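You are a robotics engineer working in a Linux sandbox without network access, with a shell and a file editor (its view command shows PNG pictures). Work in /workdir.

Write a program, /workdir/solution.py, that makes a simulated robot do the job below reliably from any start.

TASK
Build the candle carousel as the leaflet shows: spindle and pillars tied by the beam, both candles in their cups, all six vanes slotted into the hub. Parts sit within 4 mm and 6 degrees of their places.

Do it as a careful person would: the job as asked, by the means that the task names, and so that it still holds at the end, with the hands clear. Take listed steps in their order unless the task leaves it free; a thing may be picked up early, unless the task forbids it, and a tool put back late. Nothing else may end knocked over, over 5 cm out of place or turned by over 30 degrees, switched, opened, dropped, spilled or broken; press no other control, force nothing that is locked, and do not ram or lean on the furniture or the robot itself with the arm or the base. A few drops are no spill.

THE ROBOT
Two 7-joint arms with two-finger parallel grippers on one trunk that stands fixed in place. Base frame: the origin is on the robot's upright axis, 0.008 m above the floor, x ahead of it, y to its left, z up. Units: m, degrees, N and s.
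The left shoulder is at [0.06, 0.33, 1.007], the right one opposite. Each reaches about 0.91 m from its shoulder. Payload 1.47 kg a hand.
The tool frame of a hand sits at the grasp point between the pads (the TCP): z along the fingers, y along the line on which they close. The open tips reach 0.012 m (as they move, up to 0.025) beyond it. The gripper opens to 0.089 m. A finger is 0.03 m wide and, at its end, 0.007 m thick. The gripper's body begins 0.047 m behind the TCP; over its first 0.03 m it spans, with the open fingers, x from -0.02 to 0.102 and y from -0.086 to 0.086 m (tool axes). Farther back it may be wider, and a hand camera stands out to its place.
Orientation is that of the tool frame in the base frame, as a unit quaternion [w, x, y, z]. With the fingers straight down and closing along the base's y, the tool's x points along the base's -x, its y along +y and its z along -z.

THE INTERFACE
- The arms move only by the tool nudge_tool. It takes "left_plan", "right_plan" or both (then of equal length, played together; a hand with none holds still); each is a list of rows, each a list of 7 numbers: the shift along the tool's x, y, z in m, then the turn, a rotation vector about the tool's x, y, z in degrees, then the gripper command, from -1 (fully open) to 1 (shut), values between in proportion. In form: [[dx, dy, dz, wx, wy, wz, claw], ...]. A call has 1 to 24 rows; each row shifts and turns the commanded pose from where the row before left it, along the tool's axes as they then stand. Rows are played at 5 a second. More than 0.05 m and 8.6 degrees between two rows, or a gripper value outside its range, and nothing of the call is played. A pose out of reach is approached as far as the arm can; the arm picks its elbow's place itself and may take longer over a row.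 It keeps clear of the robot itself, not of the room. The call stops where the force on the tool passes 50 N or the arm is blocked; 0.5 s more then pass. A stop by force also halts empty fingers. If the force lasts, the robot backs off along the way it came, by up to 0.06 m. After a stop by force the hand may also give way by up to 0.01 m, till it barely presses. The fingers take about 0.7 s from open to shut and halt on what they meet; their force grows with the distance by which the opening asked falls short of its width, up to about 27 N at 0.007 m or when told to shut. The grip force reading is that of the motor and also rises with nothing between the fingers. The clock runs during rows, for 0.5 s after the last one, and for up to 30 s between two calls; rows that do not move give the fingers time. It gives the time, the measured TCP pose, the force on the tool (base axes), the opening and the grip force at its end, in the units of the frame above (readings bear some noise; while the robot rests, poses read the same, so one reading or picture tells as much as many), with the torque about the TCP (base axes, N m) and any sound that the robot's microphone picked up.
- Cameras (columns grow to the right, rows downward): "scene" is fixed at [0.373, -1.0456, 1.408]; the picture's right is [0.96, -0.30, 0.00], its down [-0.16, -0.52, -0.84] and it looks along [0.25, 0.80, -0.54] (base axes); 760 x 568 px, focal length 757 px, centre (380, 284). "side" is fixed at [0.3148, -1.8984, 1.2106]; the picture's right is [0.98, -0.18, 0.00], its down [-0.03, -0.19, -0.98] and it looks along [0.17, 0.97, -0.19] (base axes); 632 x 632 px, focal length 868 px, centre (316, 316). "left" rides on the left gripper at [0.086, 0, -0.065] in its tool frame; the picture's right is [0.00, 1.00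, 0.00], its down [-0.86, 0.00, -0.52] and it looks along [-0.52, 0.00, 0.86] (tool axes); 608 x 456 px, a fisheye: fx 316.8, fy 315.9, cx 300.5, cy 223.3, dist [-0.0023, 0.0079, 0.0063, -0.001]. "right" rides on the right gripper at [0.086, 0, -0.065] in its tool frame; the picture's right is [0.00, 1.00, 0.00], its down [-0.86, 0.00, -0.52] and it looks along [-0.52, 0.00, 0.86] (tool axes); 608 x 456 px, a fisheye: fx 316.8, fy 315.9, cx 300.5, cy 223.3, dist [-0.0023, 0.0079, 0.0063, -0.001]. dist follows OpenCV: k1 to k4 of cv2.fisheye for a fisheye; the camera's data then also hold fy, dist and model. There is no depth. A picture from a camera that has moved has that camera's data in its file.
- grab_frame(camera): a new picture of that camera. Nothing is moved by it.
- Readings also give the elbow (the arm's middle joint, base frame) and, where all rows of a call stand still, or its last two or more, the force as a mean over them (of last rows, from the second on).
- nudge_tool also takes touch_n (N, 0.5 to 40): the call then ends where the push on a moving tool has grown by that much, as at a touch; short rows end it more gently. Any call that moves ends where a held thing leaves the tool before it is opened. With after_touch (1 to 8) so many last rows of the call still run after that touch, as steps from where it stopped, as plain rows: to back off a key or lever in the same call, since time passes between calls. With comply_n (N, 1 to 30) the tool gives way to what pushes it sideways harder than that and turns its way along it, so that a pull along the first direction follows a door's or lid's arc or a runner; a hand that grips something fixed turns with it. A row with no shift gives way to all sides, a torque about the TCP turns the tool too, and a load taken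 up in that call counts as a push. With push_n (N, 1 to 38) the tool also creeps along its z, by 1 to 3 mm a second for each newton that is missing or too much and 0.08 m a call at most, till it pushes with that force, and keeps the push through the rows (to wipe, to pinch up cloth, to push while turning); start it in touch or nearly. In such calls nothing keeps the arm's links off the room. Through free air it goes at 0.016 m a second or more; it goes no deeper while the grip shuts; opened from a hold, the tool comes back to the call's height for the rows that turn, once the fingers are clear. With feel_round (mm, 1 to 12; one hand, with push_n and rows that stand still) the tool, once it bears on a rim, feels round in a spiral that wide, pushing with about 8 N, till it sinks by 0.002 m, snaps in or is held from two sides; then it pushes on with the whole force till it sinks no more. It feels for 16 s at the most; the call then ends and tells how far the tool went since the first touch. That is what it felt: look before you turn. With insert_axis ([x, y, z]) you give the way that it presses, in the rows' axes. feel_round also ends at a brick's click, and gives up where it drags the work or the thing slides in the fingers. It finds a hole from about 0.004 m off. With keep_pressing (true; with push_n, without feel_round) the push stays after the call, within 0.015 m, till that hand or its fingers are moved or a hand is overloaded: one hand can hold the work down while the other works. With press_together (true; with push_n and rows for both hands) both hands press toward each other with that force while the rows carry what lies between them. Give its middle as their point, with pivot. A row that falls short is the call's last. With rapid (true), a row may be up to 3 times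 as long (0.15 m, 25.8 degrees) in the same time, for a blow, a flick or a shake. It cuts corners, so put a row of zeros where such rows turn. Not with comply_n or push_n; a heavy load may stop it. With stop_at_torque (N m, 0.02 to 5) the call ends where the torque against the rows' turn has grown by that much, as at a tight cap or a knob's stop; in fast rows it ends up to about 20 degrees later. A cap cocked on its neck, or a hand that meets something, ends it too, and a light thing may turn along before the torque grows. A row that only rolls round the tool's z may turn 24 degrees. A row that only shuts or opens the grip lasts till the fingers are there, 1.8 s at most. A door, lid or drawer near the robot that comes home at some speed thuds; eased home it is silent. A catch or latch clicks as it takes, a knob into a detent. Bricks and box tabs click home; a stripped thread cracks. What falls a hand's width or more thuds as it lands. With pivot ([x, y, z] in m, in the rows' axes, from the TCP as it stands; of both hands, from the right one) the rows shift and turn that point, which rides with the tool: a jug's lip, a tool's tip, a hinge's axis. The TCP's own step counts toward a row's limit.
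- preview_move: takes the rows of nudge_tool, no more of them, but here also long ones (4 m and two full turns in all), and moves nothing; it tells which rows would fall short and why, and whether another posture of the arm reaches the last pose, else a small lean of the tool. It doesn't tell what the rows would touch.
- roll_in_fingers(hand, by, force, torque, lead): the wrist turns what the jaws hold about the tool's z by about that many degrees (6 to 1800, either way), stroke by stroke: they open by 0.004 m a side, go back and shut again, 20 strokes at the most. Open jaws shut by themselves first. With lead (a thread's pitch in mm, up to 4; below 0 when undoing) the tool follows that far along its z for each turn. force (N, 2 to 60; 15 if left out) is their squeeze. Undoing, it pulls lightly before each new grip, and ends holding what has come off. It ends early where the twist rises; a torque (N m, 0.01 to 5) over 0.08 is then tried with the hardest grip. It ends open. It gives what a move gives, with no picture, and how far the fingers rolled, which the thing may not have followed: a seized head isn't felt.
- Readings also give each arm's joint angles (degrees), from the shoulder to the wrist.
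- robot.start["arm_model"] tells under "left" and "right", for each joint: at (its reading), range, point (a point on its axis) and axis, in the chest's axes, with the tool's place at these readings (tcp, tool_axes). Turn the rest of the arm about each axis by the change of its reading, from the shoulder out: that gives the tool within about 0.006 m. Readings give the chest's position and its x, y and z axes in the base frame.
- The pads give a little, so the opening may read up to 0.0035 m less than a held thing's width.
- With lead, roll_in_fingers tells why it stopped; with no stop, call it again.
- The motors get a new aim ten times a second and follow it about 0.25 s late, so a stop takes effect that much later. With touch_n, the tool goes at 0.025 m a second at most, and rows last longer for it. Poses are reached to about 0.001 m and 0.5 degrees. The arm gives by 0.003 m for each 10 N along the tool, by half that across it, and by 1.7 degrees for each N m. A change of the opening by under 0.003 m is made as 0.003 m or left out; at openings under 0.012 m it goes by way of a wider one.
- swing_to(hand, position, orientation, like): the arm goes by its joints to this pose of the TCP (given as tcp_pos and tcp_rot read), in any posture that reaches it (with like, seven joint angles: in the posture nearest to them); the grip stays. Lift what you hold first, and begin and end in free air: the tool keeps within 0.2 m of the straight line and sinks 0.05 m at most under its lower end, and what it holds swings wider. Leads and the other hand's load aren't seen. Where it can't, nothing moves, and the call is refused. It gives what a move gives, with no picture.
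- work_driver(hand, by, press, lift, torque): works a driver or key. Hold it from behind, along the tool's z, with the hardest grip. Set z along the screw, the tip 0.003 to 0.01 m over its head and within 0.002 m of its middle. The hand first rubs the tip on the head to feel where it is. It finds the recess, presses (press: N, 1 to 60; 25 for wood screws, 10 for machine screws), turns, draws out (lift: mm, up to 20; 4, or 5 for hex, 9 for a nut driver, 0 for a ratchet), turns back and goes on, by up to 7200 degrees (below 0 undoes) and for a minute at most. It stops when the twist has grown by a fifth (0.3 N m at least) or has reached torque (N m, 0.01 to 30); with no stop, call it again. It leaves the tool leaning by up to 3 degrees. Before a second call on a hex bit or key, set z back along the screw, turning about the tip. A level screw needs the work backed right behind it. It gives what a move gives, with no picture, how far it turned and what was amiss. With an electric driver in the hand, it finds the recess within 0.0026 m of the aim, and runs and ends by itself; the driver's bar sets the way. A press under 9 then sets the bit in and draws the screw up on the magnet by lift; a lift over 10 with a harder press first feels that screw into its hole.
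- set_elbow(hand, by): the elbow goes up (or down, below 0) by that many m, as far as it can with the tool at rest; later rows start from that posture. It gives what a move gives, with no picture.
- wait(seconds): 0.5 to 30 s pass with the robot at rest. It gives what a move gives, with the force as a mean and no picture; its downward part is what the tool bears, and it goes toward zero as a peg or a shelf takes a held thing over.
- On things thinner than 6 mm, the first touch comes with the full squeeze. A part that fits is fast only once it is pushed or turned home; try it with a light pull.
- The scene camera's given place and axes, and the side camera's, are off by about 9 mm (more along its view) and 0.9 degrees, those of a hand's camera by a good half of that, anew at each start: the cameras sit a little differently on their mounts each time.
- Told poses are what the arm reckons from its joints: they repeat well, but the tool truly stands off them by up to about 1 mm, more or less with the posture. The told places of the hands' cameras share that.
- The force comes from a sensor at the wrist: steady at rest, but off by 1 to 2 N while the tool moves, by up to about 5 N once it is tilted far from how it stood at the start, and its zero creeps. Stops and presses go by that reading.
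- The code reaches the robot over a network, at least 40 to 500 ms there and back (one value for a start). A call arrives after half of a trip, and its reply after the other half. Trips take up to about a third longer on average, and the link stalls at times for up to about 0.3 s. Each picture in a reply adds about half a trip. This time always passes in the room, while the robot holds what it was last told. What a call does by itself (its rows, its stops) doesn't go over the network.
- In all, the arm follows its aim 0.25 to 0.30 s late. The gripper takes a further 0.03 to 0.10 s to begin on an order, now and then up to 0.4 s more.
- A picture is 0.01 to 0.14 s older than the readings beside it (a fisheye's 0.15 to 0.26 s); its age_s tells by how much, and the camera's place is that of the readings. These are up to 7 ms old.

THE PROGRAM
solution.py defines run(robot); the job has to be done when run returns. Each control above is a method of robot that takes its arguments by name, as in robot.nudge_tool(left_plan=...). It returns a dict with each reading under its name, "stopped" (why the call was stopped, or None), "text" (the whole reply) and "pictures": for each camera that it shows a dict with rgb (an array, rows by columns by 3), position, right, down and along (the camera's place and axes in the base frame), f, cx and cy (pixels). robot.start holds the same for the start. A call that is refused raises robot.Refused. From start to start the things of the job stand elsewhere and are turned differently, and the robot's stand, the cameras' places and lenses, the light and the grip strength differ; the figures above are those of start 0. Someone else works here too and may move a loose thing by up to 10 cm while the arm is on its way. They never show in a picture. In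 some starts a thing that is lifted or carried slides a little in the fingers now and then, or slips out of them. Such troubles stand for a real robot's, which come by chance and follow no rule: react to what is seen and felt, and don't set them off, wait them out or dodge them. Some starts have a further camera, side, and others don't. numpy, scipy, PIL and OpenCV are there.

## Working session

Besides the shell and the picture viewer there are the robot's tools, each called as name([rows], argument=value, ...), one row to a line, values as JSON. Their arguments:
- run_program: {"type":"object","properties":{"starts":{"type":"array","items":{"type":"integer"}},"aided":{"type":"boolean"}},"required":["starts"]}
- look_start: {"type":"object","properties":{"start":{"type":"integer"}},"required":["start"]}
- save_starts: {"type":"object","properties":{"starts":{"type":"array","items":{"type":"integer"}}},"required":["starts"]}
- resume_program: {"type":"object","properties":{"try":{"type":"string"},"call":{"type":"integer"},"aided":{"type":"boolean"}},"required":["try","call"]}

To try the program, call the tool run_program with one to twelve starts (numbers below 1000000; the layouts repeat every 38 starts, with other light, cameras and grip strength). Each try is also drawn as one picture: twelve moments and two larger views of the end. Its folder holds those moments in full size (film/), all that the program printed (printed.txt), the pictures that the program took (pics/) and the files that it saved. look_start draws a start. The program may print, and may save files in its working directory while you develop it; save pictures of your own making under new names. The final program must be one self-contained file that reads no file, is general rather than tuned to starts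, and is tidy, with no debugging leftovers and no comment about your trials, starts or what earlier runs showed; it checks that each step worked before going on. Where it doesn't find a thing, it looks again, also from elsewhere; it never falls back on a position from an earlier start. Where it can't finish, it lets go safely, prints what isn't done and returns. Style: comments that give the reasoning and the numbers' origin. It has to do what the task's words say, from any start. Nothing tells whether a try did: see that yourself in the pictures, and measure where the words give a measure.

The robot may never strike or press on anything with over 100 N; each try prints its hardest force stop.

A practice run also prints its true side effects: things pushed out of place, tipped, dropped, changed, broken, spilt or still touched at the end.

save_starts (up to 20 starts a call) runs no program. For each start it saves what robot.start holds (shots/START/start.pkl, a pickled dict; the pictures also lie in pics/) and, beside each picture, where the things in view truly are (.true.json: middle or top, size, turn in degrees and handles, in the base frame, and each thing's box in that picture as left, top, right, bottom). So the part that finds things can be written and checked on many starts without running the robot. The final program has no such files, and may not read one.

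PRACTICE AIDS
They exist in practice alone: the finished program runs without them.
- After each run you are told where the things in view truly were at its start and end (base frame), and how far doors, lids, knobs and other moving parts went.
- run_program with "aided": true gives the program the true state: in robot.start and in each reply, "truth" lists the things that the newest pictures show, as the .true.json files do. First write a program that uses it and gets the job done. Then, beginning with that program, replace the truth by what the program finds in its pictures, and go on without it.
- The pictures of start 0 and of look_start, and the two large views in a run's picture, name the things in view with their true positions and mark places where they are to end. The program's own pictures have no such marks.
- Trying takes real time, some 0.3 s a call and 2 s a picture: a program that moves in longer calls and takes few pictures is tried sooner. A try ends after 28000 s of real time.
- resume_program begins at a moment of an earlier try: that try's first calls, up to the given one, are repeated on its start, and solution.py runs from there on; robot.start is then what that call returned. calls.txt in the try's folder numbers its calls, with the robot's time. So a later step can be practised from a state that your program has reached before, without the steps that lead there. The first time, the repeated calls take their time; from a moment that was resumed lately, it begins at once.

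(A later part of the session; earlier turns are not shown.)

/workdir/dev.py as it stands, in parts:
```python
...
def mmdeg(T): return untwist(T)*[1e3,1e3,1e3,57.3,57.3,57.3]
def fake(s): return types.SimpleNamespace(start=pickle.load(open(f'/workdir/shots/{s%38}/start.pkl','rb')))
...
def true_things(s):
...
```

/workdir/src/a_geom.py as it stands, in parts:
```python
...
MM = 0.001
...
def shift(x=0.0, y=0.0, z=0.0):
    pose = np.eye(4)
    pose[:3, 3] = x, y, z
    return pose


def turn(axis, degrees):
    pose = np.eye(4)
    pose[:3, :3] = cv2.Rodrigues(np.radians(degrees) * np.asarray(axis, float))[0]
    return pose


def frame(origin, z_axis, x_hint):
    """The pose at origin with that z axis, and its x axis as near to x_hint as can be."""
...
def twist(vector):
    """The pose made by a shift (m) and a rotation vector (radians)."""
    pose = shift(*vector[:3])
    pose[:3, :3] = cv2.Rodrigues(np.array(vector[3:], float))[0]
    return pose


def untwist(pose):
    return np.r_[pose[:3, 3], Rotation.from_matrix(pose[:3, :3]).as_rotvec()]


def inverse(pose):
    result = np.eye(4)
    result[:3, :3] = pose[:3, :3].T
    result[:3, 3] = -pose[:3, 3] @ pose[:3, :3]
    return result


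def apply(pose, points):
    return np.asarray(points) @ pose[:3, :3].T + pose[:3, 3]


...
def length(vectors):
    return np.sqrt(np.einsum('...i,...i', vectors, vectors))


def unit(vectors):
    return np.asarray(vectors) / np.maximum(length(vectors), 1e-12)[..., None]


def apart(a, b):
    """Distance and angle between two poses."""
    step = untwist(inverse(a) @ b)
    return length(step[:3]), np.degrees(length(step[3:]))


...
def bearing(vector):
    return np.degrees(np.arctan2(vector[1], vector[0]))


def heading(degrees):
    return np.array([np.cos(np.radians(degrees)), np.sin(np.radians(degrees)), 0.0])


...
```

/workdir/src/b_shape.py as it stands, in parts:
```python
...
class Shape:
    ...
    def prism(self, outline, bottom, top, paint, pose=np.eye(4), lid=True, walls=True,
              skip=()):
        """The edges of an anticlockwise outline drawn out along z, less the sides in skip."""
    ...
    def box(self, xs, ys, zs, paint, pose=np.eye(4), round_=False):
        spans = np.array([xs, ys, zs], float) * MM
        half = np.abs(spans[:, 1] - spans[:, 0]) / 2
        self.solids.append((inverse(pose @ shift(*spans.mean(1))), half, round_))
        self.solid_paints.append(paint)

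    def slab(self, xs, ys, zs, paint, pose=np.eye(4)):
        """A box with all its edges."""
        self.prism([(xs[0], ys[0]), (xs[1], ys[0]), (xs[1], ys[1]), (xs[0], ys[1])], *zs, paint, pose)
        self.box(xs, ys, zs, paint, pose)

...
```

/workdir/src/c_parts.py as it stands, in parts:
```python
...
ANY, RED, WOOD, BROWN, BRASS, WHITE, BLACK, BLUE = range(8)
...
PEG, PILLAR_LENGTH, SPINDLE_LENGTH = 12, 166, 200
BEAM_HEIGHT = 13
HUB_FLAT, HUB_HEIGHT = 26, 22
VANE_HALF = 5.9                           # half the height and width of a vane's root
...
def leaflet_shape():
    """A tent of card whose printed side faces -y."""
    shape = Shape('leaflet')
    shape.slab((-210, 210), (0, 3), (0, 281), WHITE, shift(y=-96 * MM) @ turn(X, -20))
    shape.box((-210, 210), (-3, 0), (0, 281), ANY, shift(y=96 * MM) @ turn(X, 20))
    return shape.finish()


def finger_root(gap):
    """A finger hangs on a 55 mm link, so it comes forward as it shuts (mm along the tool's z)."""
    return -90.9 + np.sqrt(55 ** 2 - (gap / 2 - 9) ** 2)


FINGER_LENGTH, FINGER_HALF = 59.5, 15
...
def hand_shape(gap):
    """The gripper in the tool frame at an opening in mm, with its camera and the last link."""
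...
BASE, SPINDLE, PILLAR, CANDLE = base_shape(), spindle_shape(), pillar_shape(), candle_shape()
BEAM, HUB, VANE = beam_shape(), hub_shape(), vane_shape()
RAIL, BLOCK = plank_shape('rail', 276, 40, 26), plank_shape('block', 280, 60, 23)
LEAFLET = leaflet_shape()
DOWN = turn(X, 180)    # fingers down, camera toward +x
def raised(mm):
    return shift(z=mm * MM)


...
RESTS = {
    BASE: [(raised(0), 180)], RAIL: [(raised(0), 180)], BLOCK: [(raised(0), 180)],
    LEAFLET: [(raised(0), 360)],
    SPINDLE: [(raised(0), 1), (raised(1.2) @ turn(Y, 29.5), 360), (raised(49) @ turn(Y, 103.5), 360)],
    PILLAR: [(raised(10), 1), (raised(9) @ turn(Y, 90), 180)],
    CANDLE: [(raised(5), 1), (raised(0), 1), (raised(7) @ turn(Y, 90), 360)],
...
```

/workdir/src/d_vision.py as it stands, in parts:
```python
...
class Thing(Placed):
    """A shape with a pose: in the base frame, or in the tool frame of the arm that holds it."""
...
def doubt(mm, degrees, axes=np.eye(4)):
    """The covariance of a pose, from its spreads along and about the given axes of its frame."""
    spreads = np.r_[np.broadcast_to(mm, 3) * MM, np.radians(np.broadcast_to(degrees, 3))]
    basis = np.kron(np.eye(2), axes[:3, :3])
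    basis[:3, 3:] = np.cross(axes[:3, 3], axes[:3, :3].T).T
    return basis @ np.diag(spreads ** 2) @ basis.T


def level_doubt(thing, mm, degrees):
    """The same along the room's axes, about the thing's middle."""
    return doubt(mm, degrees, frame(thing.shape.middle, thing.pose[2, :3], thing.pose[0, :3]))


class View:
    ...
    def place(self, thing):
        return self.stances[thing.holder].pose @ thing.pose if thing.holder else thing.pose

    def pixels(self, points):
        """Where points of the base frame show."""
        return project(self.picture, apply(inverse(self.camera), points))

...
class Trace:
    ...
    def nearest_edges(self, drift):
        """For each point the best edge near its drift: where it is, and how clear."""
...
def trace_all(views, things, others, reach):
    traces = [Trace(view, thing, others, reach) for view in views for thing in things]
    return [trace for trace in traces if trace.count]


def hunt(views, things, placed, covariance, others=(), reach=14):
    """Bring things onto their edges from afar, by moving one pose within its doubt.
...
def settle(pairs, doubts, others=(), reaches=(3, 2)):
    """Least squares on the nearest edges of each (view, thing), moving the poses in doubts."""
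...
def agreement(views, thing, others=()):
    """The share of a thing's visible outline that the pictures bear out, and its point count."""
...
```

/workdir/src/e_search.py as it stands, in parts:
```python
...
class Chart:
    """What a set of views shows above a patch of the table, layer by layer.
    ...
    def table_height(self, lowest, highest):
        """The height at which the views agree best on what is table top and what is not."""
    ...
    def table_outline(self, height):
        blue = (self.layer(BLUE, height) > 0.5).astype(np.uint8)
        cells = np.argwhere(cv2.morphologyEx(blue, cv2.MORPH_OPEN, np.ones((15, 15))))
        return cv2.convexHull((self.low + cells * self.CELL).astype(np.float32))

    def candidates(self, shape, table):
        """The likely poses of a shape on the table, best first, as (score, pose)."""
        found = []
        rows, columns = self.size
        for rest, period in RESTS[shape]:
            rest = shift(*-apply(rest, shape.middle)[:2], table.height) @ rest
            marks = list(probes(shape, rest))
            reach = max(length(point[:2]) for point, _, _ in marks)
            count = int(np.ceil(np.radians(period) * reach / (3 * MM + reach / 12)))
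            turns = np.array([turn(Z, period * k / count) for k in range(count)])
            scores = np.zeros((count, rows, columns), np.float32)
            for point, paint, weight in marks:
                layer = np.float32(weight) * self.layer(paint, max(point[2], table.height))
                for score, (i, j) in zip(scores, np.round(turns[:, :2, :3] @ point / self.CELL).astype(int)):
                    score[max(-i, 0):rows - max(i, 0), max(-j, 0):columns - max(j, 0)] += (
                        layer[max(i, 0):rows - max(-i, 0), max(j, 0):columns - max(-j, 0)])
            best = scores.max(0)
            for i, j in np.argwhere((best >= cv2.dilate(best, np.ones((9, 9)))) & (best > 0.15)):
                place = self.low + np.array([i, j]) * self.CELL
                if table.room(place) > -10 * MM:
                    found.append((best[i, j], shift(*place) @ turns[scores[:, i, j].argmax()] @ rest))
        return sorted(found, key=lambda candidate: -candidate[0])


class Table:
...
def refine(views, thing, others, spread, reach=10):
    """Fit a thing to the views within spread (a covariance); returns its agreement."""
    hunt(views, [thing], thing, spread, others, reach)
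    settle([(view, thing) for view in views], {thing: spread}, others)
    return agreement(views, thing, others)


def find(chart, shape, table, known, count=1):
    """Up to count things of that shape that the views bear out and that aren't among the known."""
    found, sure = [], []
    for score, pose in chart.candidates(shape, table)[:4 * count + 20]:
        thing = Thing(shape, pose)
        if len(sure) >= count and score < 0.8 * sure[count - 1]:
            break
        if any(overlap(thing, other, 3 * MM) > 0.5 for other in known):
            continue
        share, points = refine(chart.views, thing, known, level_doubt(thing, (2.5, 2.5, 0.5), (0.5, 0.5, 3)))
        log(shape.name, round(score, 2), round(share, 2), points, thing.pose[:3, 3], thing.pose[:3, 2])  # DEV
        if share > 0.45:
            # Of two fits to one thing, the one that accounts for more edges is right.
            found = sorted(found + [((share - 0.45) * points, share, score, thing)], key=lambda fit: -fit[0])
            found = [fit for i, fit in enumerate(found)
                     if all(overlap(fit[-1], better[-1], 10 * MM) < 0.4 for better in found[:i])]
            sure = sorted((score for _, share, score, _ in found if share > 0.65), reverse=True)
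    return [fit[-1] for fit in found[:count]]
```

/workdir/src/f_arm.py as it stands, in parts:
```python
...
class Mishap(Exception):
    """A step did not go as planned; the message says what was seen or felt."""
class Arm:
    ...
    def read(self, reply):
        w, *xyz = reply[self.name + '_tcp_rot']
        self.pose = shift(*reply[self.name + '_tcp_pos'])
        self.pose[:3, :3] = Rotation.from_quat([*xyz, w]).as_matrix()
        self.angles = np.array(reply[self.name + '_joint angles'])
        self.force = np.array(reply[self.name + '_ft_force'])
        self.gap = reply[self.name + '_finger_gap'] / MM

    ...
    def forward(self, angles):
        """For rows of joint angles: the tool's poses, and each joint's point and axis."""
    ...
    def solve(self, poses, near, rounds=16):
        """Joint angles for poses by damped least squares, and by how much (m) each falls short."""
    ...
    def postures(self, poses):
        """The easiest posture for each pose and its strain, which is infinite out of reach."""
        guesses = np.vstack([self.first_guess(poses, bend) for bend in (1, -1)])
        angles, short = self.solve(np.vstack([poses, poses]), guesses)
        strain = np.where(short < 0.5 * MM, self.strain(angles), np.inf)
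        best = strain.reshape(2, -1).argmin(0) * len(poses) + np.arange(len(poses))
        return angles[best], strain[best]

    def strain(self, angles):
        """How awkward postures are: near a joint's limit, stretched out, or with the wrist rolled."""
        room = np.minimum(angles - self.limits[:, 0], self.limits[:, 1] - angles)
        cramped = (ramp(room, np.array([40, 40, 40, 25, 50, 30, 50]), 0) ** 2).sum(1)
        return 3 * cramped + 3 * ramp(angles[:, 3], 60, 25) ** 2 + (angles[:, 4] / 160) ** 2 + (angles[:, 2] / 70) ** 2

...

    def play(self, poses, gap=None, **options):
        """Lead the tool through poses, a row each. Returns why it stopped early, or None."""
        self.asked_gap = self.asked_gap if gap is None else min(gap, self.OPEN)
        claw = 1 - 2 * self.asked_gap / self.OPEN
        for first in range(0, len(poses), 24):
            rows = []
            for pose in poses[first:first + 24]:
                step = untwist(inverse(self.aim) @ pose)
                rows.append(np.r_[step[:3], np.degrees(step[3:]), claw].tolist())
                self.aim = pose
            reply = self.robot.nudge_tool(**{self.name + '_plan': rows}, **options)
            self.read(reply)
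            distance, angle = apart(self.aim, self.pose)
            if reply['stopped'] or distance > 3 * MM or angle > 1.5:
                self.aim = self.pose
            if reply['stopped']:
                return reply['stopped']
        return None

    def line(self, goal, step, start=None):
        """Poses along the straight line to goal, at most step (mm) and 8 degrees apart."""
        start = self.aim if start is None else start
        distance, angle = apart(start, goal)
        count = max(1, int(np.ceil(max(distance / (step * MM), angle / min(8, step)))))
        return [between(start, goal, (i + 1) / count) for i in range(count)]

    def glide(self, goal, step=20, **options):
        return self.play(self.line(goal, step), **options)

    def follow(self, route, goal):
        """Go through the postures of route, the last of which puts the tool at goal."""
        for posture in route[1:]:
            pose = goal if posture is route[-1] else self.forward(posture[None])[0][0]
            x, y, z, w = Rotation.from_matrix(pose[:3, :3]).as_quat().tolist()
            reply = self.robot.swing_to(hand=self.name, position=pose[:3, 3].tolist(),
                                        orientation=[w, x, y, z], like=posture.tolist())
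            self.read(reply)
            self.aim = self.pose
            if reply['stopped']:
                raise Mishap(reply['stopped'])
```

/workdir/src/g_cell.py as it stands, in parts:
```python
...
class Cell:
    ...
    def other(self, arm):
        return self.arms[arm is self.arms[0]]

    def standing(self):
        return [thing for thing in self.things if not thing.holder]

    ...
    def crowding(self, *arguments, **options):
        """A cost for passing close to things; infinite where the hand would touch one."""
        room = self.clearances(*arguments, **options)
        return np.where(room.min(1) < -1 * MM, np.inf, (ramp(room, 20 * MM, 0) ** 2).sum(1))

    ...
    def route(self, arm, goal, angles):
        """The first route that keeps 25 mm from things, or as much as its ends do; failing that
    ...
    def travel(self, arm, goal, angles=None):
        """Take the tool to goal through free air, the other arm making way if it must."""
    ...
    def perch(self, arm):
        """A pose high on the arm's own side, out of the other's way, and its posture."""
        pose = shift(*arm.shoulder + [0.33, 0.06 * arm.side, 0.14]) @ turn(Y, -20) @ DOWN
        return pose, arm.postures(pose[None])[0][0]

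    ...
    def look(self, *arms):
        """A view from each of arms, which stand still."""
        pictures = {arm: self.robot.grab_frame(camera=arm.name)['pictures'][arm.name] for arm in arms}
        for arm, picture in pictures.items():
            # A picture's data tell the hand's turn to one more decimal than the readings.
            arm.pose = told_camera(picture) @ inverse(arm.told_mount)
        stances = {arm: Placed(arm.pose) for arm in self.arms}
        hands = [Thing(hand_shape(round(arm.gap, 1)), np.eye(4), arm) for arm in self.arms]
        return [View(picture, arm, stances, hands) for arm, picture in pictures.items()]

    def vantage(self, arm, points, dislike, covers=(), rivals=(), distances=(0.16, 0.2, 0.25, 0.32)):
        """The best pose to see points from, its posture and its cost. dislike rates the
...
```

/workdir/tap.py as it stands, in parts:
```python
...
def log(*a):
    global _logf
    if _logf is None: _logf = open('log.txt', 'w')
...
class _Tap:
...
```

```bash
cd /workdir && cut -d']' -f2- runs/009_start2/log.txt | tr -s ' '
```

```text
 swing [0. 0. 0.] [ 0.3 0.3 -0.5] [ 0.08 -0.08 0.01] [ 28.5 -4.9 1.3 131.9 0.9 13. -1. ] [ 0.2 0.5 -0.3]
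 wait [0. 0. 0.] [ 0.3 0. -0.2] [ 0.08 -0.08 0.01] [ 28.5 -4.9 1.3 131.9 1. 12.9 -1.1] [ 0. 0.3 -0.6]
 zero [0. 0. 0.] [ 0.3 0. -0.2] [ 0.08 -0.08 0.01] [ 28.5 -4.9 1.3 131.9 1. 12.9 -1.1] [ 0. 0.2 -0.6]
 down2 [ 0. 0. -2.] [ 0.3 -0. -0.4] [ 0.01 -0.06 -0.16] [ 28.5 -4.8 1.3 132.1 1. 12.6 -1. ] [ 0.2 0.2 -0.4]
 down2 [ 0. 0. -4.] [ 0.3 0.2 -0.5] [ 0.01 -0.06 -0.16] [ 28.5 -4.6 1.3 132.2 1. 12.3 -1. ] [ 0. 0.2 -0.4]
 down2 [ 0. 0. -6.] [ 0.1 -0.1 0.7] [ 0.01 -0.06 -0.16] [ 28.5 -4.5 1.3 132.3 1. 12.1 -1.1] [ 0. 0.1 -0.4]
 down2 [ 0. 0. -8.] [ 0.3 -0.2 0.2] [ 0.01 -0.06 -0.16] [ 28.5 -4.3 1.3 132.5 1. 11.7 -1.1] [ 0. 0.2 -0.5]
 down2 [ 0. 0. -10.] [ 0.3 -0. -0.2] [ 0.01 -0.06 -0.16] [ 28.5 -4.1 1.3 132.7 1. 11.2 -1.1] [ 0. 0.2 -0.6]
 down2 [ 0. 0. -12.] [ 0.2 -0.3 0.7] [ 0.01 -0.06 -0.16] [ 28.5 -4. 1.3 132.8 1. 11.1 -1.1] [-0.1 0.3 -0.7]
 down2 [ 0. 0. -14.] [ 0.3 -0.1 0.5] [ 0.01 -0.06 -0.16] [ 28.5 -3.8 1.3 133. 1. 10.7 -1.1] [ 0. 0.4 -0.4]
 down2 [ 0. 0. -16.] [ 0.2 -0. 0. ] [ 0.01 -0.06 -0.16] [ 28.5 -3.5 1.3 133.2 1. 10.3 -1.1] [ 0.1 0.2 -0.5]
 down2 [ 0. 0. -18.] [0.5 0. 0.2] [ 0.01 -0.06 -0.16] [ 28.5 -3.4 1.3 133.3 1. 9.9 -1.1] [ 0. 0.2 -0.5]
 down2 [ 0. 0. -20.] [0.4 0.1 0.2] [ 0.01 -0.06 -0.16] [ 28.4 -3.2 1.4 133.4 1. 9.6 -1.1] [ 0. 0.1 -0.3]
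 down1 [ -0. -0. -21.] [0.5 0.1 0.2] [ 0.01 -0.06 -0.16] [ 28.4 -3.1 1.4 133.5 1. 9.4 -1.1] [ 0.1 0.3 -0.5]
 down1 [ 0. 0. -22.] [0.5 0.1 0.2] [ 0.01 -0.06 -0.16] [ 28.4 -3. 1.4 133.6 1. 9.2 -1.1] [ 0. 0.3 -0.3]
 down1 [ 0. 0. -23.] [0.6 0.2 0.3] [ 0.01 -0.06 -0.16] [ 28.4 -2.8 1.4 133.6 1. 9.1 -1.1] [ 0.1 0.1 -0.2]
 down1 [ 0. 0. -24.] [0.7 0.3 0.3] [ 0.01 -0.06 -0.16] [ 28.4 -2.7 1.4 133.7 1. 8.9 -1.1] [-0.1 0.2 -0.5]
 down1 [ 0. 0. -25.] [0.7 0.2 0.1] [ 0.01 -0.06 -0.16] [ 28.4 -2.6 1.4 133.8 1. 8.7 -1.1] [ 0.1 0.4 -0.5]
 down1 [ 0. 0. -26.] [ 0.6 0.2 -0.1] [ 0.01 -0.06 -0.16] [ 28.4 -2.5 1.4 133.9 1. 8.5 -1.1] [-0.1 0.2 -0.5]
 down1 [ 0. 0. -27.] [0.8 0.4 0. ] [ 0.01 -0.06 -0.16] [ 28.4 -2.4 1.4 133.9 1. 8.4 -1.1] [-0.1 0.3 -0.7]
 down1 [ 0. 0. -28.] [ 0.8 0.3 -0.3] [ 0.01 -0.06 -0.16] [ 28.4 -2.3 1.4 134. 1. 8.2 -1.1] [ 0.1 0.2 -0.7]
 up [-0. 0. 0.] [1.2 0.8 0.7] [ 0.08 -0.08 0.01] [ 28.3 -4.7 1.5 131.6 0.9 13.1 -1. ] [ 0.3 0.2 -0.7]
 peck [ 0. -0. -4.] [1.3 0.9 0.3] [ 0.01 -0.06 -0.16] [ 28.3 -4.4 1.5 131.9 1. 12.4 -1. ] [-0.1 0.5 -0.6]
 up [-0. 0. 0.] [1.1 0.9 0.5] [ 0.01 -0.06 -0.16] [ 28.2 -4.8 1.5 131.5 1. 13.1 -1. ] [ 0.1 0.5 -0.8]
 peck [ 0. 0. -4.] [1.4 0.8 1. ] [ 0.01 -0.06 -0.16] [ 28.2 -4.4 1.6 131.8 1. 12.5 -1. ] [ 0.2 0.4 -0.4]
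 up [ 0. -0. 0.] [1.2 0.8 0.5] [ 0.01 -0.06 -0.16] [ 28.2 -4.8 1.6 131.5 1. 13.1 -1. ] [ 0.1 0.2 -0.8]
 peck [ 0. 0. -4.] [1.1 0.7 0.3] [ 0.01 -0.06 -0.16] [ 28.2 -4.4 1.6 131.9 1. 12.4 -1. ] [ 0.1 0.3 -0.7]
 up [ 0. -0. 0.] [1.1 0.8 0.6] [ 0.01 -0.06 -0.16] [ 28.2 -4.8 1.6 131.6 1. 13.1 -1. ] [ 0.1 0.2 -0.6]
 peck [ 0. 0. -4.] [1.5 0.9 0. ] [ 0.01 -0.06 -0.16] [ 28.2 -4.4 1.6 131.9 1. 12.4 -1. ] [ 0.1 0.2 -0.8]
 peckx [ 0. 0. -4.] [1.5 0.9 0. ] [ 0.01 -0.06 -0.16] [ 28.2 -4.4 1.6 131.9 1. 12.4 -1.1] [ 0.1 0.4 -0.7]
 peckx [ 0.15 0. -4. ] [1.85 1.3 0.8 ] [ 0.01 -0.06 -0.16] [ 28.1 -4.3 1.7 131.7 1. 12.5 -1. ] [ 0.2 0.2 -0.6]
 peckx [ 0.3 -0. -4. ] [1.8 1.3 0.7] [ 0.01 -0.06 -0.16] [ 28.1 -4.3 1.7 131.7 1. 12.5 -1.1] [ 0. 0.1 -0.7]
 peckx [ 0.45 -0. -4. ] [2.35 1.2 0.6 ] [ 0.01 -0.06 -0.16] [ 28.1 -4.2 1.7 131.6 1.1 12.4 -1.1] [ 0.1 0.2 -0.5]
 peckx [ 0.6 0. -4. ] [2.3 1.2 0.6] [ 0.01 -0.06 -0.16] [ 28. -4.1 1.7 131.6 1.1 12.4 -1.2] [-0.1 0.3 -0.6]
 peckx [ 3.2 1.7 -2.9] [0. 0. 0.] [0. 0. 0.] [ 28. -4.1 1.8 131.4 1.1 12.5 -1.1] [ 0.1 0.2 -0.7]
 peckx [ 0.9 0. -4. ] [ 0.6 -0.5 0.4] [ 0.01 -0.06 -0.16] [ 28. -4.5 1.7 132. 1.4 12.4 -1.4] [ 0.2 0.2 -0.5]
 peckx [ 1.05 0. -4. ] [ 0.65 -0.3 -0.4 ] [ 0.01 -0.06 -0.16] [ 28. -4.4 1.7 132. 1.4 12.3 -1.5] [ 0.2 0.4 -0.5]
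 creep [ 0. -0. 0.] [ 0.9 0.3 -0.5] [ 0.01 -0.06 -0.16] [ 27.9 -4.8 1.8 131.7 1.1 12.9 -1.2] [ 0. 0.2 -0.8]
 creep [0. 0.25 0. ] [ 0.9 0.05 -0.7 ] [ 0.01 -0.06 -0.16] [ 28. -4.8 1.8 131.7 1.2 12.9 -1.2] [ 0. 0.2 -0.8]
 creep [-0. 0.5 0. ] [ 0.9 -0.2 -0.7] [ 0.01 -0.06 -0.16] [ 28. -4.8 1.8 131.7 1.2 12.9 -1.2] [ 0.1 0.2 -0.7]
 creep [0. 0.75 0. ] [ 0.9 -0.45 -0.7 ] [ 0.01 -0.06 -0.16] [ 28. -4.8 1.8 131.7 1.2 12.9 -1.2] [ 0. 0.2 -0.7]
 creep [-0. 1. 0.] [ 0.9 -0.7 -0.6] [ 0.01 -0.06 -0.16] [ 28. -4.8 1.8 131.7 1.2 12.9 -1.2] [ 0. 0.2 -0.8]
 creep [0. 1.25 0. ] [ 0.9 0.55 -0.4 ] [ 0.08 -0.08 0.01] [ 27.9 -4.7 2. 131.6 0.8 12.9 -0.8] [ 0.2 0.1 -0.7]
 creep [-0. 1.5 0. ] [ 0.8 0.3 -0.5] [ 0.01 -0.06 -0.16] [ 27.9 -4.7 2. 131.6 0.8 12.9 -0.8] [ 0.2 0. -0.6]
 creep [0. 1.75 0. ] [ 0.8 0.05 -0.4 ] [ 0.01 -0.06 -0.16] [ 27.9 -4.7 2. 131.6 0.8 12.9 -0.8] [ 0.2 0. -0.7]
 creep [-0. 2. 0.] [ 0.8 -0.2 -0.5] [ 0.01 -0.06 -0.16] [ 27.9 -4.7 2. 131.6 0.8 12.9 -0.8] [ 0.2 0.1 -0.7]
 creep [0. 2.25 0. ] [ 0.8 -0.45 -0.4 ] [ 0.01 -0.06 -0.16] [ 27.9 -4.7 2. 131.6 0.8 12.9 -0.8] [ 0.3 0. -0.6]
 creep [-0. 2.5 0. ] [ 0.8 -0.7 -0.4] [ 0.01 -0.06 -0.16] [ 27.9 -4.7 2. 131.6 0.8 12.9 -0.8] [ 0.2 0.1 -0.6]
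 creep [-0. 2.75 -0. ] [ 1.6 -0.35 -0.5 ] [ 0.08 -0.08 0.01] [ 27.9 -4.5 2. 131.4 0.7 12.9 -0.7] [ 0.2 0. -0.6]
 END real 50 cpu 1
```

```bash
cd /workdir
python - <<'E'
s=open('src/f_arm.py').read()
a=s.index("    def play(")
s=s[:a]+'''    def play(self, poses, gap=None, **options):
        """Lead the tool through poses, a row each. Returns why it stopped early, or None."""
        self.asked_gap = self.asked_gap if gap is None else min(gap, self.OPEN)
        claw = 1 - 2 * self.asked_gap / self.OPEN
        for first in range(0, len(poses), 24):
            rows, way = [], [self.aim]
            for pose in poses[first:first + 24]:
                # Rows are played to 0.1 mm; rounding them here keeps that from adding up.
                step = untwist(inverse(self.aim) @ pose)
                move, spin = step[:3].round(4), np.degrees(step[3:]).round(2)
                rows.append(np.r_[move, spin, claw].tolist())
                way += self.line(self.aim @ twist(np.r_[move, np.radians(spin)]), 0.5)
                self.aim = way[-1]
            reply = self.robot.nudge_tool(**{self.name + '_plan': rows}, **options)
            self.read(reply)
            if reply['stopped']:
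                # After a touch the rows go on from their own line, as far as the tool got.
                self.aim = min(way, key=lambda pose: length((pose - self.pose)[:3, 3]))
            distance, angle = apart(self.aim, self.pose)
            short = distance > 4 * MM or angle > 2
            if short:
                self.aim = self.pose
            if reply['stopped'] or short:
                log(self.name, 'STOP', reply['stopped'], round(distance * 1e3, 1), round(angle, 1))  # DEV
                return reply['stopped'] or 'the arm fell short'
        return None

    def line(self, goal, step, start=None):
        """Poses along the straight line to goal, at most step (mm, or degrees up to 8) apart."""
        start = self.aim if start is None else start
        whole = untwist(inverse(start) @ goal)
        steps = max(length(whole[:3]) / (step * MM), np.degrees(length(whole[3:])) / min(8, step))
        count = max(1, int(np.ceil(steps - 0.01)))
        return [start @ twist(whole * (i + 1) / count) for i in range(count)]

    def glide(self, goal, step=20, **options):
        return self.play(self.line(goal, step), **options)

    def set_gap(self, gap):
        if abs(gap - self.asked_gap) > 0.5:
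            self.play([self.aim], gap)

    def follow(self, route, goal):
        """Go through the postures of route, the last of which puts the tool at goal."""
        for posture in route[1:]:
            pose = goal if posture is route[-1] else self.forward(posture[None])[0][0]
            x, y, z, w = Rotation.from_matrix(pose[:3, :3]).as_quat().tolist()
            try:
                reply = self.robot.swing_to(hand=self.name, position=pose[:3, 3].tolist(),
                                            orientation=[w, x, y, z], like=posture.tolist())
            except self.robot.Refused as refusal:
                raise Mishap(f'the {self.name} arm refused a move: {refusal}') from None
            self.read(reply)
            self.aim = pose if apart(pose, self.pose)[0] < 3 * MM else self.pose
            if reply['stopped']:
                raise Mishap(reply['stopped'])
'''
open('src/f_arm.py','w').write(s)

s=open('src/g_cell.py').read()
s=s.replace('''        """A view from each of arms, which stand still."""
''','''        """A view from each of arms. Pictures are a little old, so the arms come to rest first."""
        reply = self.robot.wait(seconds=0.5)
        for arm in self.arms:
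            arm.read(reply)
''')
open('src/g_cell.py','w').write(s)

s=open('src/c_parts.py').read()
s=s.replace('''    shape.slab((-210, 210), (0, 3), (0, 281), WHITE, shift(y=-96 * MM) @ turn(X, -20))
''','''    front = shift(y=-96 * MM) @ turn(X, -20)
    shape.prism([(-210, 0), (210, 0), (210, 2), (-210, 2)], 0, 281, WHITE, front)
    # Its foot stands out against the table; the rest is as pale as the wall behind it.
    shape.box((-210, 210), (0, 3), (0, 30), WHITE, front)
    shape.box((-210, 210), (0, 3), (30, 281), ANY, front)
''')
s=s.replace("LEAFLET: [(raised(0), 360)]","LEAFLET: [(turn(Z, -160), 140)]")
s+='''
ROUND = [turn(Z, angle) for angle in range(0, 360, 15)]
# The poses, in a part's own frame, in which it is the same as before.
SYMMETRIES = {
    SPINDLE: ROUND, CANDLE: ROUND, BASE: ROUND,
    PILLAR: ROUND + [raised(PILLAR_LENGTH) @ turn(X, 180) @ spin for spin in ROUND],
    BEAM: [side @ spin for side in (raised(0), raised(BEAM_HEIGHT) @ turn(X, 180)) for spin in ROUND[::12]],
    HUB: ROUND[::4], VANE: [turn(X, 0), turn(X, 180)],
}


class Grasp:
    """The tool's pose on a part, the fingers closing along the part's y on width (mm).

    The tool points down, leaning toward +x by pitch. The fingers' lowest corner, or for a
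    pitch of 0 the middle of their ends, lies at (x, z). They open by slack a side to get there.
    """

    def __init__(self, width, pitch, x, z, slack, cost=0.0, turned=np.eye(4), firm=True):
        tip = finger_root(width) + FINGER_LENGTH
        self.pose = (turned @ shift(x * MM, 0, z * MM) @ turn(Y, -pitch) @ DOWN
                     @ shift(np.sign(pitch) * FINGER_HALF * MM, 0, -tip * MM))
        self.width, self.gap, self.cost, self.firm = width, width + 2 * slack, cost, firm
        self.pitch = pitch  # DEV


def rod_grasps(width, height, pitches, lying_room):
    """Deep grasps, with the rod crossing the whole pad, and shallow ones for when it lies."""
    for pitch in pitches:
        sine, cosine = np.sin(np.radians(abs(pitch))), np.cos(np.radians(pitch))
        yield Grasp(width, pitch, np.sign(pitch) * (12 * sine + FINGER_HALF * cosine),
                    height - 12 * cosine + FINGER_HALF * sine * np.sign(-abs(pitch)), 12)


def crossing(width, height, pitch, beyond, cost=0.0):
    """A grasp on a rod along z, which the tool's axis crosses at height, beyond (mm) from the tips."""
    sine, cosine = np.sin(np.radians(pitch)), np.cos(np.radians(pitch))
    return Grasp(width, pitch, beyond * sine - np.sign(pitch) * FINGER_HALF * cosine,
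                 height - beyond * cosine - FINGER_HALF * abs(sine), 12, cost)


def rod_grasps(width, height, pitches):
    """Deep grasps, and shallow ones whose tips end 5.5 mm past the axis, for a rod that lies."""
    shallow = [(pitch, (5.5 - FINGER_HALF * np.cos(np.radians(pitch))) / abs(np.sin(np.radians(pitch))))
               for pitch in (-60, -45, 45, 60, 75, 90)]
    return ([crossing(width, height, pitch, 12, 0.4 * (pitch < 0)) for pitch in pitches]
            + [crossing(width, height, pitch, beyond, 2.0 - abs(pitch) / 90) for pitch, beyond in shallow])


def slab_grasps(width, lowest):
    """Grasps on a flat part, with the pads' patch about its middle."""
    return [Grasp(width, pitch, np.sign(pitch) * (abs(pitch) - 45) / 3.5, lowest, 10,
                  (abs(pitch) / 70) ** 2 + 0.3 * (pitch < 0)) for pitch in (-35, -20, 0, 20, 35, 50, 62)]


def vane_grasps():
    """A finger is wider than a vane's root, so only its corner dips in between hub and blade,
    with the camera over the tenon. The loose grasps pinch a lying vane by its root's edges."""
    grasps = []
    for z, pitches, cost in ((-3.5, (35, 42, 50, 58), 0.0), (-1.0, (24, 32, 40, 50, 58), 0.8)):
        for pitch in pitches:
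            slope = np.tan(np.radians(pitch))
            nearest, farthest = (6.6 - z) / slope, 21.8 - (5.5 - z) * slope
            grasps.append(Grasp(2 * VANE_HALF, pitch, -(nearest + farthest) / 2, z, 3,
                                cost + ((pitch - 40) / 30) ** 2, turn(Z, 180)))
    for roll, pitch, end in itertools.product((18, 34, 50), (-25, 0, 25, 45), (0, 180)):
        grasps.append(Grasp(15.5, pitch, (11 if pitch else 8) * np.cos(np.radians(end)), -5.5, 7,
                            1.0 + abs(roll - 34) / 30, turn(X, roll) @ turn(Z, end), firm=False))
    return grasps


GRASPS = {
    SPINDLE: rod_grasps(13, 112, (-45, -30, 30, 45, 60, 75)),
    PILLAR: rod_grasps(14, 100, (-40, 35, 50, 65, 80)) + [crossing(18, 148, pitch, 12, 1.5) for pitch in (0, 20)],
    CANDLE: rod_grasps(14, 52, (-30, -15, 0, 15, 30, 45, 60)),
    BEAM: slab_grasps(24, 2), HUB: slab_grasps(2 * HUB_FLAT, 3), VANE: vane_grasps(),
}
'''
a=s.index("def rod_grasps(width, height, pitches, lying_room)"); b=s.index("def crossing")
s=s[:a]+s[b:]
open('src/c_parts.py','w').write(s)

s=open('src/e_search.py').read()
s=s.replace("def candidates(self, shape, table):","def candidates(self, shape, rests, table):").replace("in RESTS[shape]:","in rests:")
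s=s.replace("def find(chart, shape, table, known, count=1):","def find(chart, shape, rests, table, known, count=1):").replace("chart.candidates(shape, table)","chart.candidates(shape, rests, table)")
s=s.replace("""        share, points = refine(chart.views, thing, known, level_doubt(thing, (2.5, 2.5, 0.5), (0.5, 0.5, 3)))
""","""        off = max(2.5, (shape.radius / 0.07) ** 2)    # mm; the larger a thing, the vaguer its place
        spread = level_doubt(thing, (off, off, 0.5), (0.5, 0.5, 3))
        share, points = refine(chart.views, thing, known, spread, 5 + 2 * off)
""")
open('src/e_search.py','w').write(s)
E
cat > src/h_job.py <<'E'


# ======================================================================================
# The job
# ======================================================================================

MOUNT_DOUBT = doubt((4, 4, 7), 0.5)    # a good half of the fixed cameras' 9 mm and 0.9 degrees
STANCE_DOUBT = doubt(0.6, 0.1)         # the tool stands off its told pose by up to about 1 mm
STAND_OFF = 55 * MM                    # the straight stretch to and from a grasp
HOVER = 12 * MM                        # a part is looked at this far above its seat's mouth


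class Seat:
    """Where a part goes: ways() gives the seated poses that would do, from the present fits.

    depth is how far (mm) the part travels from the mouth to its seat, joints are the points of
    the part that a camera has to see, and wobble maps what may have moved to its doubt.
    """

    def __init__(self, ways, depth, joints, wobble=None, touch=2.5):
        self.ways, self.depth, self.joints = ways, depth * MM, np.array(joints) * MM
        self.wobble, self.touch = wobble or {}, touch


Plan = collections.namedtuple('Plan', 'cost arm grasp label pick_angles way place_angles')


def lifted(pose, height):
    return shift(z=height) @ pose


class Job(Cell):
    def all_of(self, shape):
        return [thing for thing in self.things if thing.shape is shape]

    # ---- finding the parts ----

    def survey(self):
        shoulder = self.arms[0].shoulder
        self.table = Table(shoulder[2] - 0.03)
        for arm in self.arms:
            arm.glide(lifted(arm.pose, max(shoulder[2] + 0.1 - arm.pose[2, 3], 0)), 40)
            self.travel(arm, *self.perch(arm))
        views = []
        for arm in self.arms:
            for x, y, yaw, pitch in ((0.64, 0.45, -20, 32), (0.62, 0.05, -50, 30), (0.42, 0.2, 0, 48)):
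                self.travel(arm, shift(x, y * arm.side, shoulder[2] + 0.09)
                            @ turn(Z, yaw * arm.side) @ turn(Y, -pitch) @ DOWN)
                views += self.look(arm)
            self.travel(arm, *self.perch(arm))
        self.read_survey(views)

    def read_survey(self, views):
        shoulder = self.arms[0].shoulder
        for arm in self.arms:
            own = [view for view in views if view.arm is arm]
            for reach, share in ((45, 1.0), (15, 0.1)):
                hunt(own, [own[0].own_hand], arm.mount, share * doubt((4, 4, 7), 0.05), reach=reach)
            settle([(view, view.own_hand) for view in own], {arm.mount: MOUNT_DOUBT})
        chart = Chart(views, (0.22, -0.85), (1.05, 0.85))
        height = chart.table_height(shoulder[2] - 0.4, shoulder[2] - 0.15)
        self.table = Table(height, chart.table_outline(height))
        base = Thing(BASE, chart.candidates(BASE, RESTS[BASE], self.table)[0][1])
        spread = level_doubt(base, (3, 3, 5), (0.01, 0.01, 2))
        refine(views, base, (), spread)
        doubts = {base: spread, **{arm.mount: MOUNT_DOUBT for arm in self.arms},
                  **{view.stances[view.arm]: STANCE_DOUBT / 4 for view in views}}
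        settle([(view, thing) for view in views for thing in (base, view.own_hand)], doubts, reaches=(6, 3, 2))
        self.table.height = base.pose[2, 3]
        self.base, self.things = base, [base]
        log('base', base.pose[:3, 3] * 1e3, agreement(views, base), [mmdeg(inverse(a.told_mount) @ a.mount.pose) for a in self.arms])  # DEV
        for shape, count, ways in ((LEAFLET, 1, 1), (BLOCK, 1, 1), (RAIL, 1, 1), (SPINDLE, 1, 3), (PILLAR, 2, 1),
                                   (BEAM, 1, 1), (HUB, 1, 2), (CANDLE, 2, 1), (VANE, 6, 2)):
            self.things += find(chart, shape, RESTS[shape][:ways], self.table, self.things, count)
            log('FOUND', shape.name, [apply(t.pose, shape.middle) * 1e3 for t in self.all_of(shape)])  # DEV

    # ---- choosing a grasp ----

    def efforts(self, arm, poses, gap, extra=None, skip=()):
        """How awkward it is to come to each of poses along the fingers, and the postures there."""
        angles, costs = np.zeros((len(poses), 7)), np.full(len(poses), np.inf)
        wrists = poses[:, :3, 3] - arm.WRIST * poses[:, :3, 2]
        open_ = (poses[:, 2, 2] < 0.1) & (length(wrists - arm.shoulder) < 0.74)
        if open_.any():
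            angles[open_], costs[open_] = arm.postures(poses[open_])
        for back in (0, 12 * MM, 30 * MM, STAND_OFF):
            open_ = np.isfinite(costs)
            if open_.any():
                stations = poses[open_] @ shift(z=-back)
                costs[open_] += 0.4 * self.crowding(arm, stations, angles[open_], gap, skip=skip)
        if open_.any():
            near, short = arm.solve(lifted(stations, 20 * MM), angles[open_], 8)
            costs[open_] += np.where(short < 1 * MM, arm.strain(near) / 2, np.inf)
        return costs, angles

    def choose(self, part, ways, arms):
        """The easiest Plan that takes part to one of ways, or None."""
        best = None
        labels = part.pose @ np.array(SYMMETRIES[part.shape])
        for arm, grasp in itertools.product(arms, GRASPS[part.shape]):
            if not grasp.firm or (best and grasp.cost >= best.cost):
                continue
            picks, pick_angles = self.efforts(arm, labels @ grasp.pose, grasp.gap, skip=[part])
            if picks.min() + grasp.cost >= (best.cost if best else np.inf):
                continue
            places, place_angles = self.efforts(arm, np.array(ways) @ grasp.pose, grasp.width + 8, skip=[part])
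            i, j = picks.argmin(), places.argmin()
            plan = Plan(grasp.cost + picks[i] + places[j], arm, grasp, SYMMETRIES[part.shape][i],
                        pick_angles[i], j, place_angles[j])
            if plan.cost < (best.cost if best else np.inf):
                best = plan
        return best

    # ---- handling ----

    def come_to(self, arm, pose, near):
        self.travel(arm, pose, arm.solve(pose[None], near)[0][0])

    def pick(self, part, plan):
        arm, grasp = plan.arm, plan.grasp
        part.pose = part.pose @ plan.label
        arm.set_gap(max(grasp.gap, 50))
        self.come_to(arm, part.pose @ grasp.pose @ shift(z=-STAND_OFF), plan.pick_angles)
        views = self.look(arm)
        before = part.pose
        share, count = refine(views, part, self.things, level_doubt(part, (2, 2, 0.3), (0.7, 0.7, 1.5)), 16)
        log('pre-grasp', part.shape.name, round(share, 2), count, mmdeg(inverse(before) @ part.pose))  # DEV
        if share < 0.55:
            raise Mishap(f'the {part.shape.name} is not where it was')
        goal = part.pose @ grasp.pose
        arm.glide(goal @ shift(z=-30 * MM), 10, gap=grasp.gap)
        arm.play(arm.line(goal @ shift(z=-4 * MM), 5) + arm.line(goal, 1.5, goal @ shift(z=-4 * MM)), touch_n=4)
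        arm.set_gap(0)
        log('gap', arm.gap, arm.force, mmdeg(inverse(goal) @ arm.pose))  # DEV
        if not grasp.width - 4 < arm.gap < grasp.width + 2:
            raise Mishap(f'the fingers shut to {arm.gap:.1f} mm on the {part.shape.name}')
        part.pose, part.holder, arm.load = inverse(arm.pose) @ part.pose, arm, part
        stopped = arm.play(arm.line(lifted(arm.aim, 24 * MM), 4) + [lifted(arm.aim, h * MM) for h in (32, 42)])
        log('lifted', arm.gap, arm.force)  # DEV
        if stopped:
            raise Mishap(stopped)

    def watch(self, arm, plan, part, seat):
        """Bring the other hand's camera to where it sees the joint from the side."""
        watcher = self.other(arm)
        watcher.set_gap(Arm.OPEN)
        seated = seat.ways()[plan.way]
        held = arm.pose @ part.pose
        points = np.vstack([apply(held, seat.joints), apply(lifted(seated, seat.depth), seat.joints)])
        own_sight = unit((arm.pose @ arm.mount.pose)[:3, 3] - points.mean(0))
        covers = [(thing.shape, thing.pose) for thing in self.standing()]
        covers += [(hand_shape(round(arm.gap)), arm.pose), (part.shape, held)]
        goal = seated @ inverse(part.pose)
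        rivals = [arm.angles, *arm.solve(np.array([goal, goal @ shift(z=-STAND_OFF)]), arm.angles)[0]]

        def dislike(sights):
            return 3 * (sights @ own_sight) ** 2 + 2 * (sights[:, 2] - 0.35) ** 2 + 1.5 * (1 - (sights @ arm.pose[:3, 1]) ** 2)

        pose, angles, cost = self.vantage(watcher, points, dislike, covers, rivals)
        if pose is None:
            return None
        log('watch', round(cost, 2), ((pose @ watcher.mount.pose)[:3, 3] - points.mean(0)) * 1e3, angles.round())  # DEV
        if apart(pose, watcher.pose)[0] > 1 * MM:
            self.travel(watcher, pose, angles)
        return watcher

    def measure(self, arms, part, seat):
        """Fit the held part and its seat. Returns what turns fitted tool poses into told ones."""
        arm = part.holder
        views = self.look(*arms)
        arm.aim = arm.pose
        stances = views[0].stances
        hand = next(hand for hand in views[0].hands if hand.holder is arm)
        doubts = {stance: STANCE_DOUBT for stance in stances.values()}
        pairs = [(view, thing) for view in views for thing in (self.base, hand)]
        before = {t: t.pose for t in (part, self.base, *seat.wobble, *stances.values())}  # DEV
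        doubts[self.base] = level_doubt(self.base, (0.5, 0.5, 0.05), (0.01, 0.01, 0.3))
        settle(pairs, doubts, self.things, (5, 3))
        movers = {part: doubt(1.5, 1.5, inverse(part.pose)), **seat.wobble}
        for thing, spread in movers.items():
            hunt(views, [thing], thing, spread, self.things, 20)
        covariances = settle(pairs + [(view, thing) for view in views for thing in movers],
                             {**doubts, **movers}, self.things, (3, 2, 2))
        for t, p in before.items():  # DEV
            log('  measured', *((t.shape.name, '%.2f %d' % agreement(views, t, self.things)) if hasattr(t, 'shape') else ()), mmdeg(inverse(p) @ t.pose), np.sqrt(np.diag(covariances[t])) * [1e3, 1e3, 1e3, 57, 57, 57])  # DEV
        snap(views, [*movers, self.base, hand], self.things)  # DEV
        return arm.pose @ inverse(stances[arm].pose)

    def insert(self, arm, goal, seat):
        """Lower the tool toward goal till it touches. Returns how far (m) above goal it ended."""
        mouth = seat.depth
        for offset in [0 * X] + [0.6 * MM * heading(angle) for angle in (0, 180, 90, 270)]:
            aim = shift(*offset) @ goal
            above = lifted(aim, mouth + 6 * MM)
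            arm.glide(above, 5)
            heights = np.r_[mouth + 3.5 * MM, np.arange(mouth + 2 * MM, mouth - 2.1 * MM, -1 * MM),
                            np.linspace(mouth - 4 * MM, 2.5 * MM, int(mouth / (3.5 * MM))), np.arange(1.2, -5, -1.2) * MM]
            f0 = arm.force  # DEV
            arm.play([lifted(aim, height) for height in heights], touch_n=seat.touch)
            left = arm.pose[2, 3] - goal[2, 3]
            log('peck', offset * 1e3, 'left', round(left * 1e3, 1), 'of', mouth * 1e3, (arm.pose - aim)[:2, 3] * 1e3, arm.force - f0)  # DEV
            if left < mouth - 4 * MM:
                break
        return left

    def release(self, arm, grasp):
        part = arm.load
        arm.set_gap(grasp.width + 8)
        part.pose, part.holder, arm.load = arm.pose @ part.pose, None, None
        arm.play([arm.aim @ shift(z=-back * MM) for back in (3, 7, 13, 22, 36, 55)])

    def fit(self, part, seat, arms=None):
        plan = self.choose(part, seat.ways(), arms or self.arms)
        if plan is None:
            raise Mishap(f'no grasp for the {part.shape.name}')
        arm = plan.arm
        log('PLAN', part.shape.name, arm.name, round(plan.cost, 2), plan.grasp.pitch, plan.pick_angles.round(), plan.way, plan.place_angles.round())  # DEV
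        self.pick(part, plan)
        hover = lifted(seat.ways()[plan.way] @ inverse(part.pose), seat.depth + HOVER)
        self.come_to(arm, lifted(hover, 25 * MM), plan.place_angles)
        arm.glide(hover, 5)
        watcher = self.watch(arm, plan, part, seat)
        cameras = [arm, watcher] if watcher else [arm]
        for attempt in range(4):
            told = self.measure(cameras, part, seat)
            goal = told @ seat.ways()[plan.way] @ inverse(part.pose)
            hover = lifted(goal, seat.depth + HOVER)
            distance, angle = apart(hover @ part.pose, arm.pose @ part.pose)
            log('correction', mmdeg(inverse(arm.pose @ part.pose) @ hover @ part.pose))  # DEV
            if distance < 3 * MM and angle < 1.5 and self.insert(arm, goal, seat) < seat.depth - 4 * MM:
                return plan, cameras
            arm.play(arm.line(lifted(hover, 5 * MM), 5) + [lifted(hover, 2 * MM), hover])
        raise Mishap(f'the {part.shape.name} did not go in')

    def finish(self, part, plan, cameras, spread):
        self.release(plan.arm, plan.grasp)
        views = self.look(*cameras)
        settle([(view, self.base) for view in views], {s: STANCE_DOUBT for s in views[0].stances.values()}, self.things, (4, 2))
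        share, count = refine(views, part, self.things, spread, 30)
        local = inverse(self.base.pose) @ part.pose  # DEV
        log('PLACED', part.shape.name, round(share, 2), count, local[:3, 3] * 1e3, np.degrees(local[:2, 2]), round(bearing(local[:, 0]), 1))  # DEV
        snap(views, [part, self.base], self.things)  # DEV
E
cat > ex7.py <<'E'

def ring(r,z,x=0): return [(x+r*np.cos(a),r*np.sin(a),z) for a in np.arange(4)*np.pi/2]
def run(robot):
    J=Job(robot); J.survey(); B=J.base
    sp,=J.all_of(SPINDLE)
    def on_base(x,y,z): return lambda:[B.pose@shift(x*MM,y*MM,z*MM)@s for s in ROUND]
    J.finish(sp,*J.fit(sp,Seat(on_base(0,0,22),16,ring(7,4))),doubt((.5,.5,2),(2,2,.01)))
    for p,k in zip(J.all_of(PILLAR),(-1,1)):
        J.finish(p,*J.fit(p,Seat(on_base(68*k,0,21.7),12,ring(9,4))),doubt(.5,(1,1,.01)))
    for p,k in zip(J.all_of(CANDLE),(-1,1)):
        J.finish(p,*J.fit(p,Seat(on_base(0,71*k,23),11,ring(11,4))),doubt((.5,.5,2),(1,1,.01)))
    beam,=J.all_of(BEAM); P=J.all_of(PILLAR)
    wob={sp:doubt(.3,(1,1,.01)),P[0]:doubt(.3,(.3,.3,.01)),P[1]:doubt(.3,(.3,.3,.01))}
    def on_needle(): return [frame(apply(sp.pose,.2*Z)-.012*Z,Z,k*B.pose[:3,0]) for k in (1,-1)]
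    plan,cams=J.fit(beam,Seat(on_needle,12,ring(8,-5)+ring(10,-25,68)+ring(10,-25,-68),wob))
    def on_pegs():
        a,b=[apply(p.pose,.083*Z+.083*Z*np.sign(p.pose[2,2])) for p in P]
        return [frame((a+b)/2-.0123*Z,Z,k*(b-a)) for k in (1,-1)]
    seat=Seat(on_pegs,12,[],wob); arm=plan.arm
    for k in range(3):
        h=lifted(on_pegs()[plan.way]@inverse(beam.pose),.017)
        arm.play(arm.line(lifted(h,.004),3)+[lifted(h,.002),h])
        sp.pose=frame(sp.pose[:3,3],Z,sp.pose[:3,0])
        told=J.measure(cams,beam,seat)
        if J.insert(arm,told@on_pegs()[plan.way]@inverse(beam.pose),seat)<.008: break
    J.finish(beam,plan,cams,doubt(.7,.5))
    hub,=J.all_of(HUB)
    seat=Seat(lambda:[shift(*apply(sp.pose,.2*Z)-.012*Z)@s for s in ROUND],12,ring(8,-6),{sp:doubt(.3,(.2,.2,.01)),beam:doubt(.3,.2)})
    J.finish(hub,*J.fit(hub,seat),doubt(1,(2,2,4)))
    ways=lambda:[hub.pose@turn(Z,60*k)@shift(.02585,0,.0161) for k in free]
    free=list(range(6))
    for v in [v for v in J.all_of(VANE) if v.pose[2,2]>.95][:2]:
        plan,cams=J.fit(v,Seat(ways,11.8,[(4,10,0),(4,-10,0),(-6,0,10)],{hub:doubt(.7,(1.5,1.5,3)),beam:doubt(.3,.2)},1.5))
        J.finish(v,plan,cams,doubt(1,3)); free.pop(plan.way)
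        for k in range(2):
            robot.wait(seconds=2); V=J.look(*cams); log(refine(V,hub,J.things,doubt(1,4),25),mmdeg(inverse(B.pose)@hub.pose)); snap(V,[hub],J.things)
E
cat >> tap.py <<'E'
def snap(views, things, others):
    ims = []
    for view in views:
        im = cv2.resize(view.picture['rgb'][..., ::-1], None, fx=3, fy=3, interpolation=cv2.INTER_CUBIC)
        for t in trace_all([view], things, others, 2):
            pl, cl = t.nearest_edges(np.zeros(t.count))
            for q, e, c in zip(view.pixels(apply(view.place(t.thing), t.points)), pl, cl):
                cv2.circle(im, tuple(int(v) for v in np.round((q * 3 + 1) * 16)), 18, (0,255,0) if abs(e) < .5 and c > .2 else (0,255,255) if abs(e) < 1 and c > .1 else (255,0,255), -1, cv2.LINE_AA, 4)
        ims.append(im)
    cv2.imwrite(f'snap{_Tap.n:03d}.jpg', np.hstack(ims), [1, 85])
E
./build.sh ex7.py tap.py; cat > t9.py <<'E'
import dev
from dev import *
dev.log=lambda *a:None
for s in map(int,sys.argv[1:]):
    J=Job(fake(s)); tz,J.things=true_things(s); J.table=Table(tz); B=J.base=J.all_of(BASE)[0]; o=f'{s}:'; t0=time.time()
    def do(p,ways):
        global o
        pl=J.choose(p,ways,J.arms)
        o+=f' {p.shape.name[:2]}'+(f'{pl.arm.name[0].upper()}{pl.grasp.pitch}/{pl.cost:.1f}' if pl else 'NONE'); p.pose=ways[pl.way if pl else 0]
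    on=lambda x,y,z,S=ROUND:[B.pose@shift(x*MM,y*MM,z*MM)@s for s in S]
    for p in J.all_of(SPINDLE): do(p,on(0,0,22))
    for p,k in zip(J.all_of(PILLAR),(-1,1)): do(p,on(68*k,0,21.7))
    for p,k in zip(J.all_of(CANDLE),(-1,1)): do(p,on(0,71*k,23))
    for p in J.all_of(BEAM): do(p,on(0,0,175.5,ROUND[::12]))
    for p in J.all_of(HUB): do(p,on(0,0,208))
    for p in sorted(J.all_of(VANE),key=lambda v:-v.pose[2,3]):
        o+=' *'[int(p.pose[2,2]<.95)].strip(); do(p,[w@shift(.02585,0,.0161) for w in on(0,0,208)]); J.things.remove(p)
    print(o,round(time.time()-t0))
E
OMP_NUM_THREADS=1 python t9.py $(seq 0 18) > o1.txt & OMP_NUM_THREADS=1 python t9.py $(seq 19 37) > o2.txt; wait; cat o1.txt o2.txt
```

```text
Traceback (most recent call last):
  File "/workdir/t9.py", line 1, in <module>
    import dev
  File "/workdir/dev.py", line 2, in <module>
    for f in sorted(glob.glob('/workdir/src/*.py')): exec(compile(open(f).read(),f,'exec'))
                                                     ~~~~^^^^^^^^^^^^^^^^^^^^^^^^^^^^^^^^^^
  File "/workdir/src/h_job.py", line 25, in <module>
    Plan = collections.namedtuple('Plan', 'cost arm grasp label pick_angles way place_angles')
           ^^^^^^^^^^^
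NameError: name 'collections' is not defined. Did you forget to import 'collections'?
Traceback (most recent call last):
  File "/workdir/t9.py", line 1, in <module>
    import dev
  File "/workdir/dev.py", line 2, in <module>
    for f in sorted(glob.glob('/workdir/src/*.py')): exec(compile(open(f).read(),f,'exec'))
                                                     ~~~~^^^^^^^^^^^^^^^^^^^^^^^^^^^^^^^^^^
  File "/workdir/src/h_job.py", line 25, in <module>
    Plan = collections.namedtuple('Plan', 'cost arm grasp label pick_angles way place_angles')
           ^^^^^^^^^^^
NameError: name 'collections' is not defined. Did you forget to import 'collections'?
```

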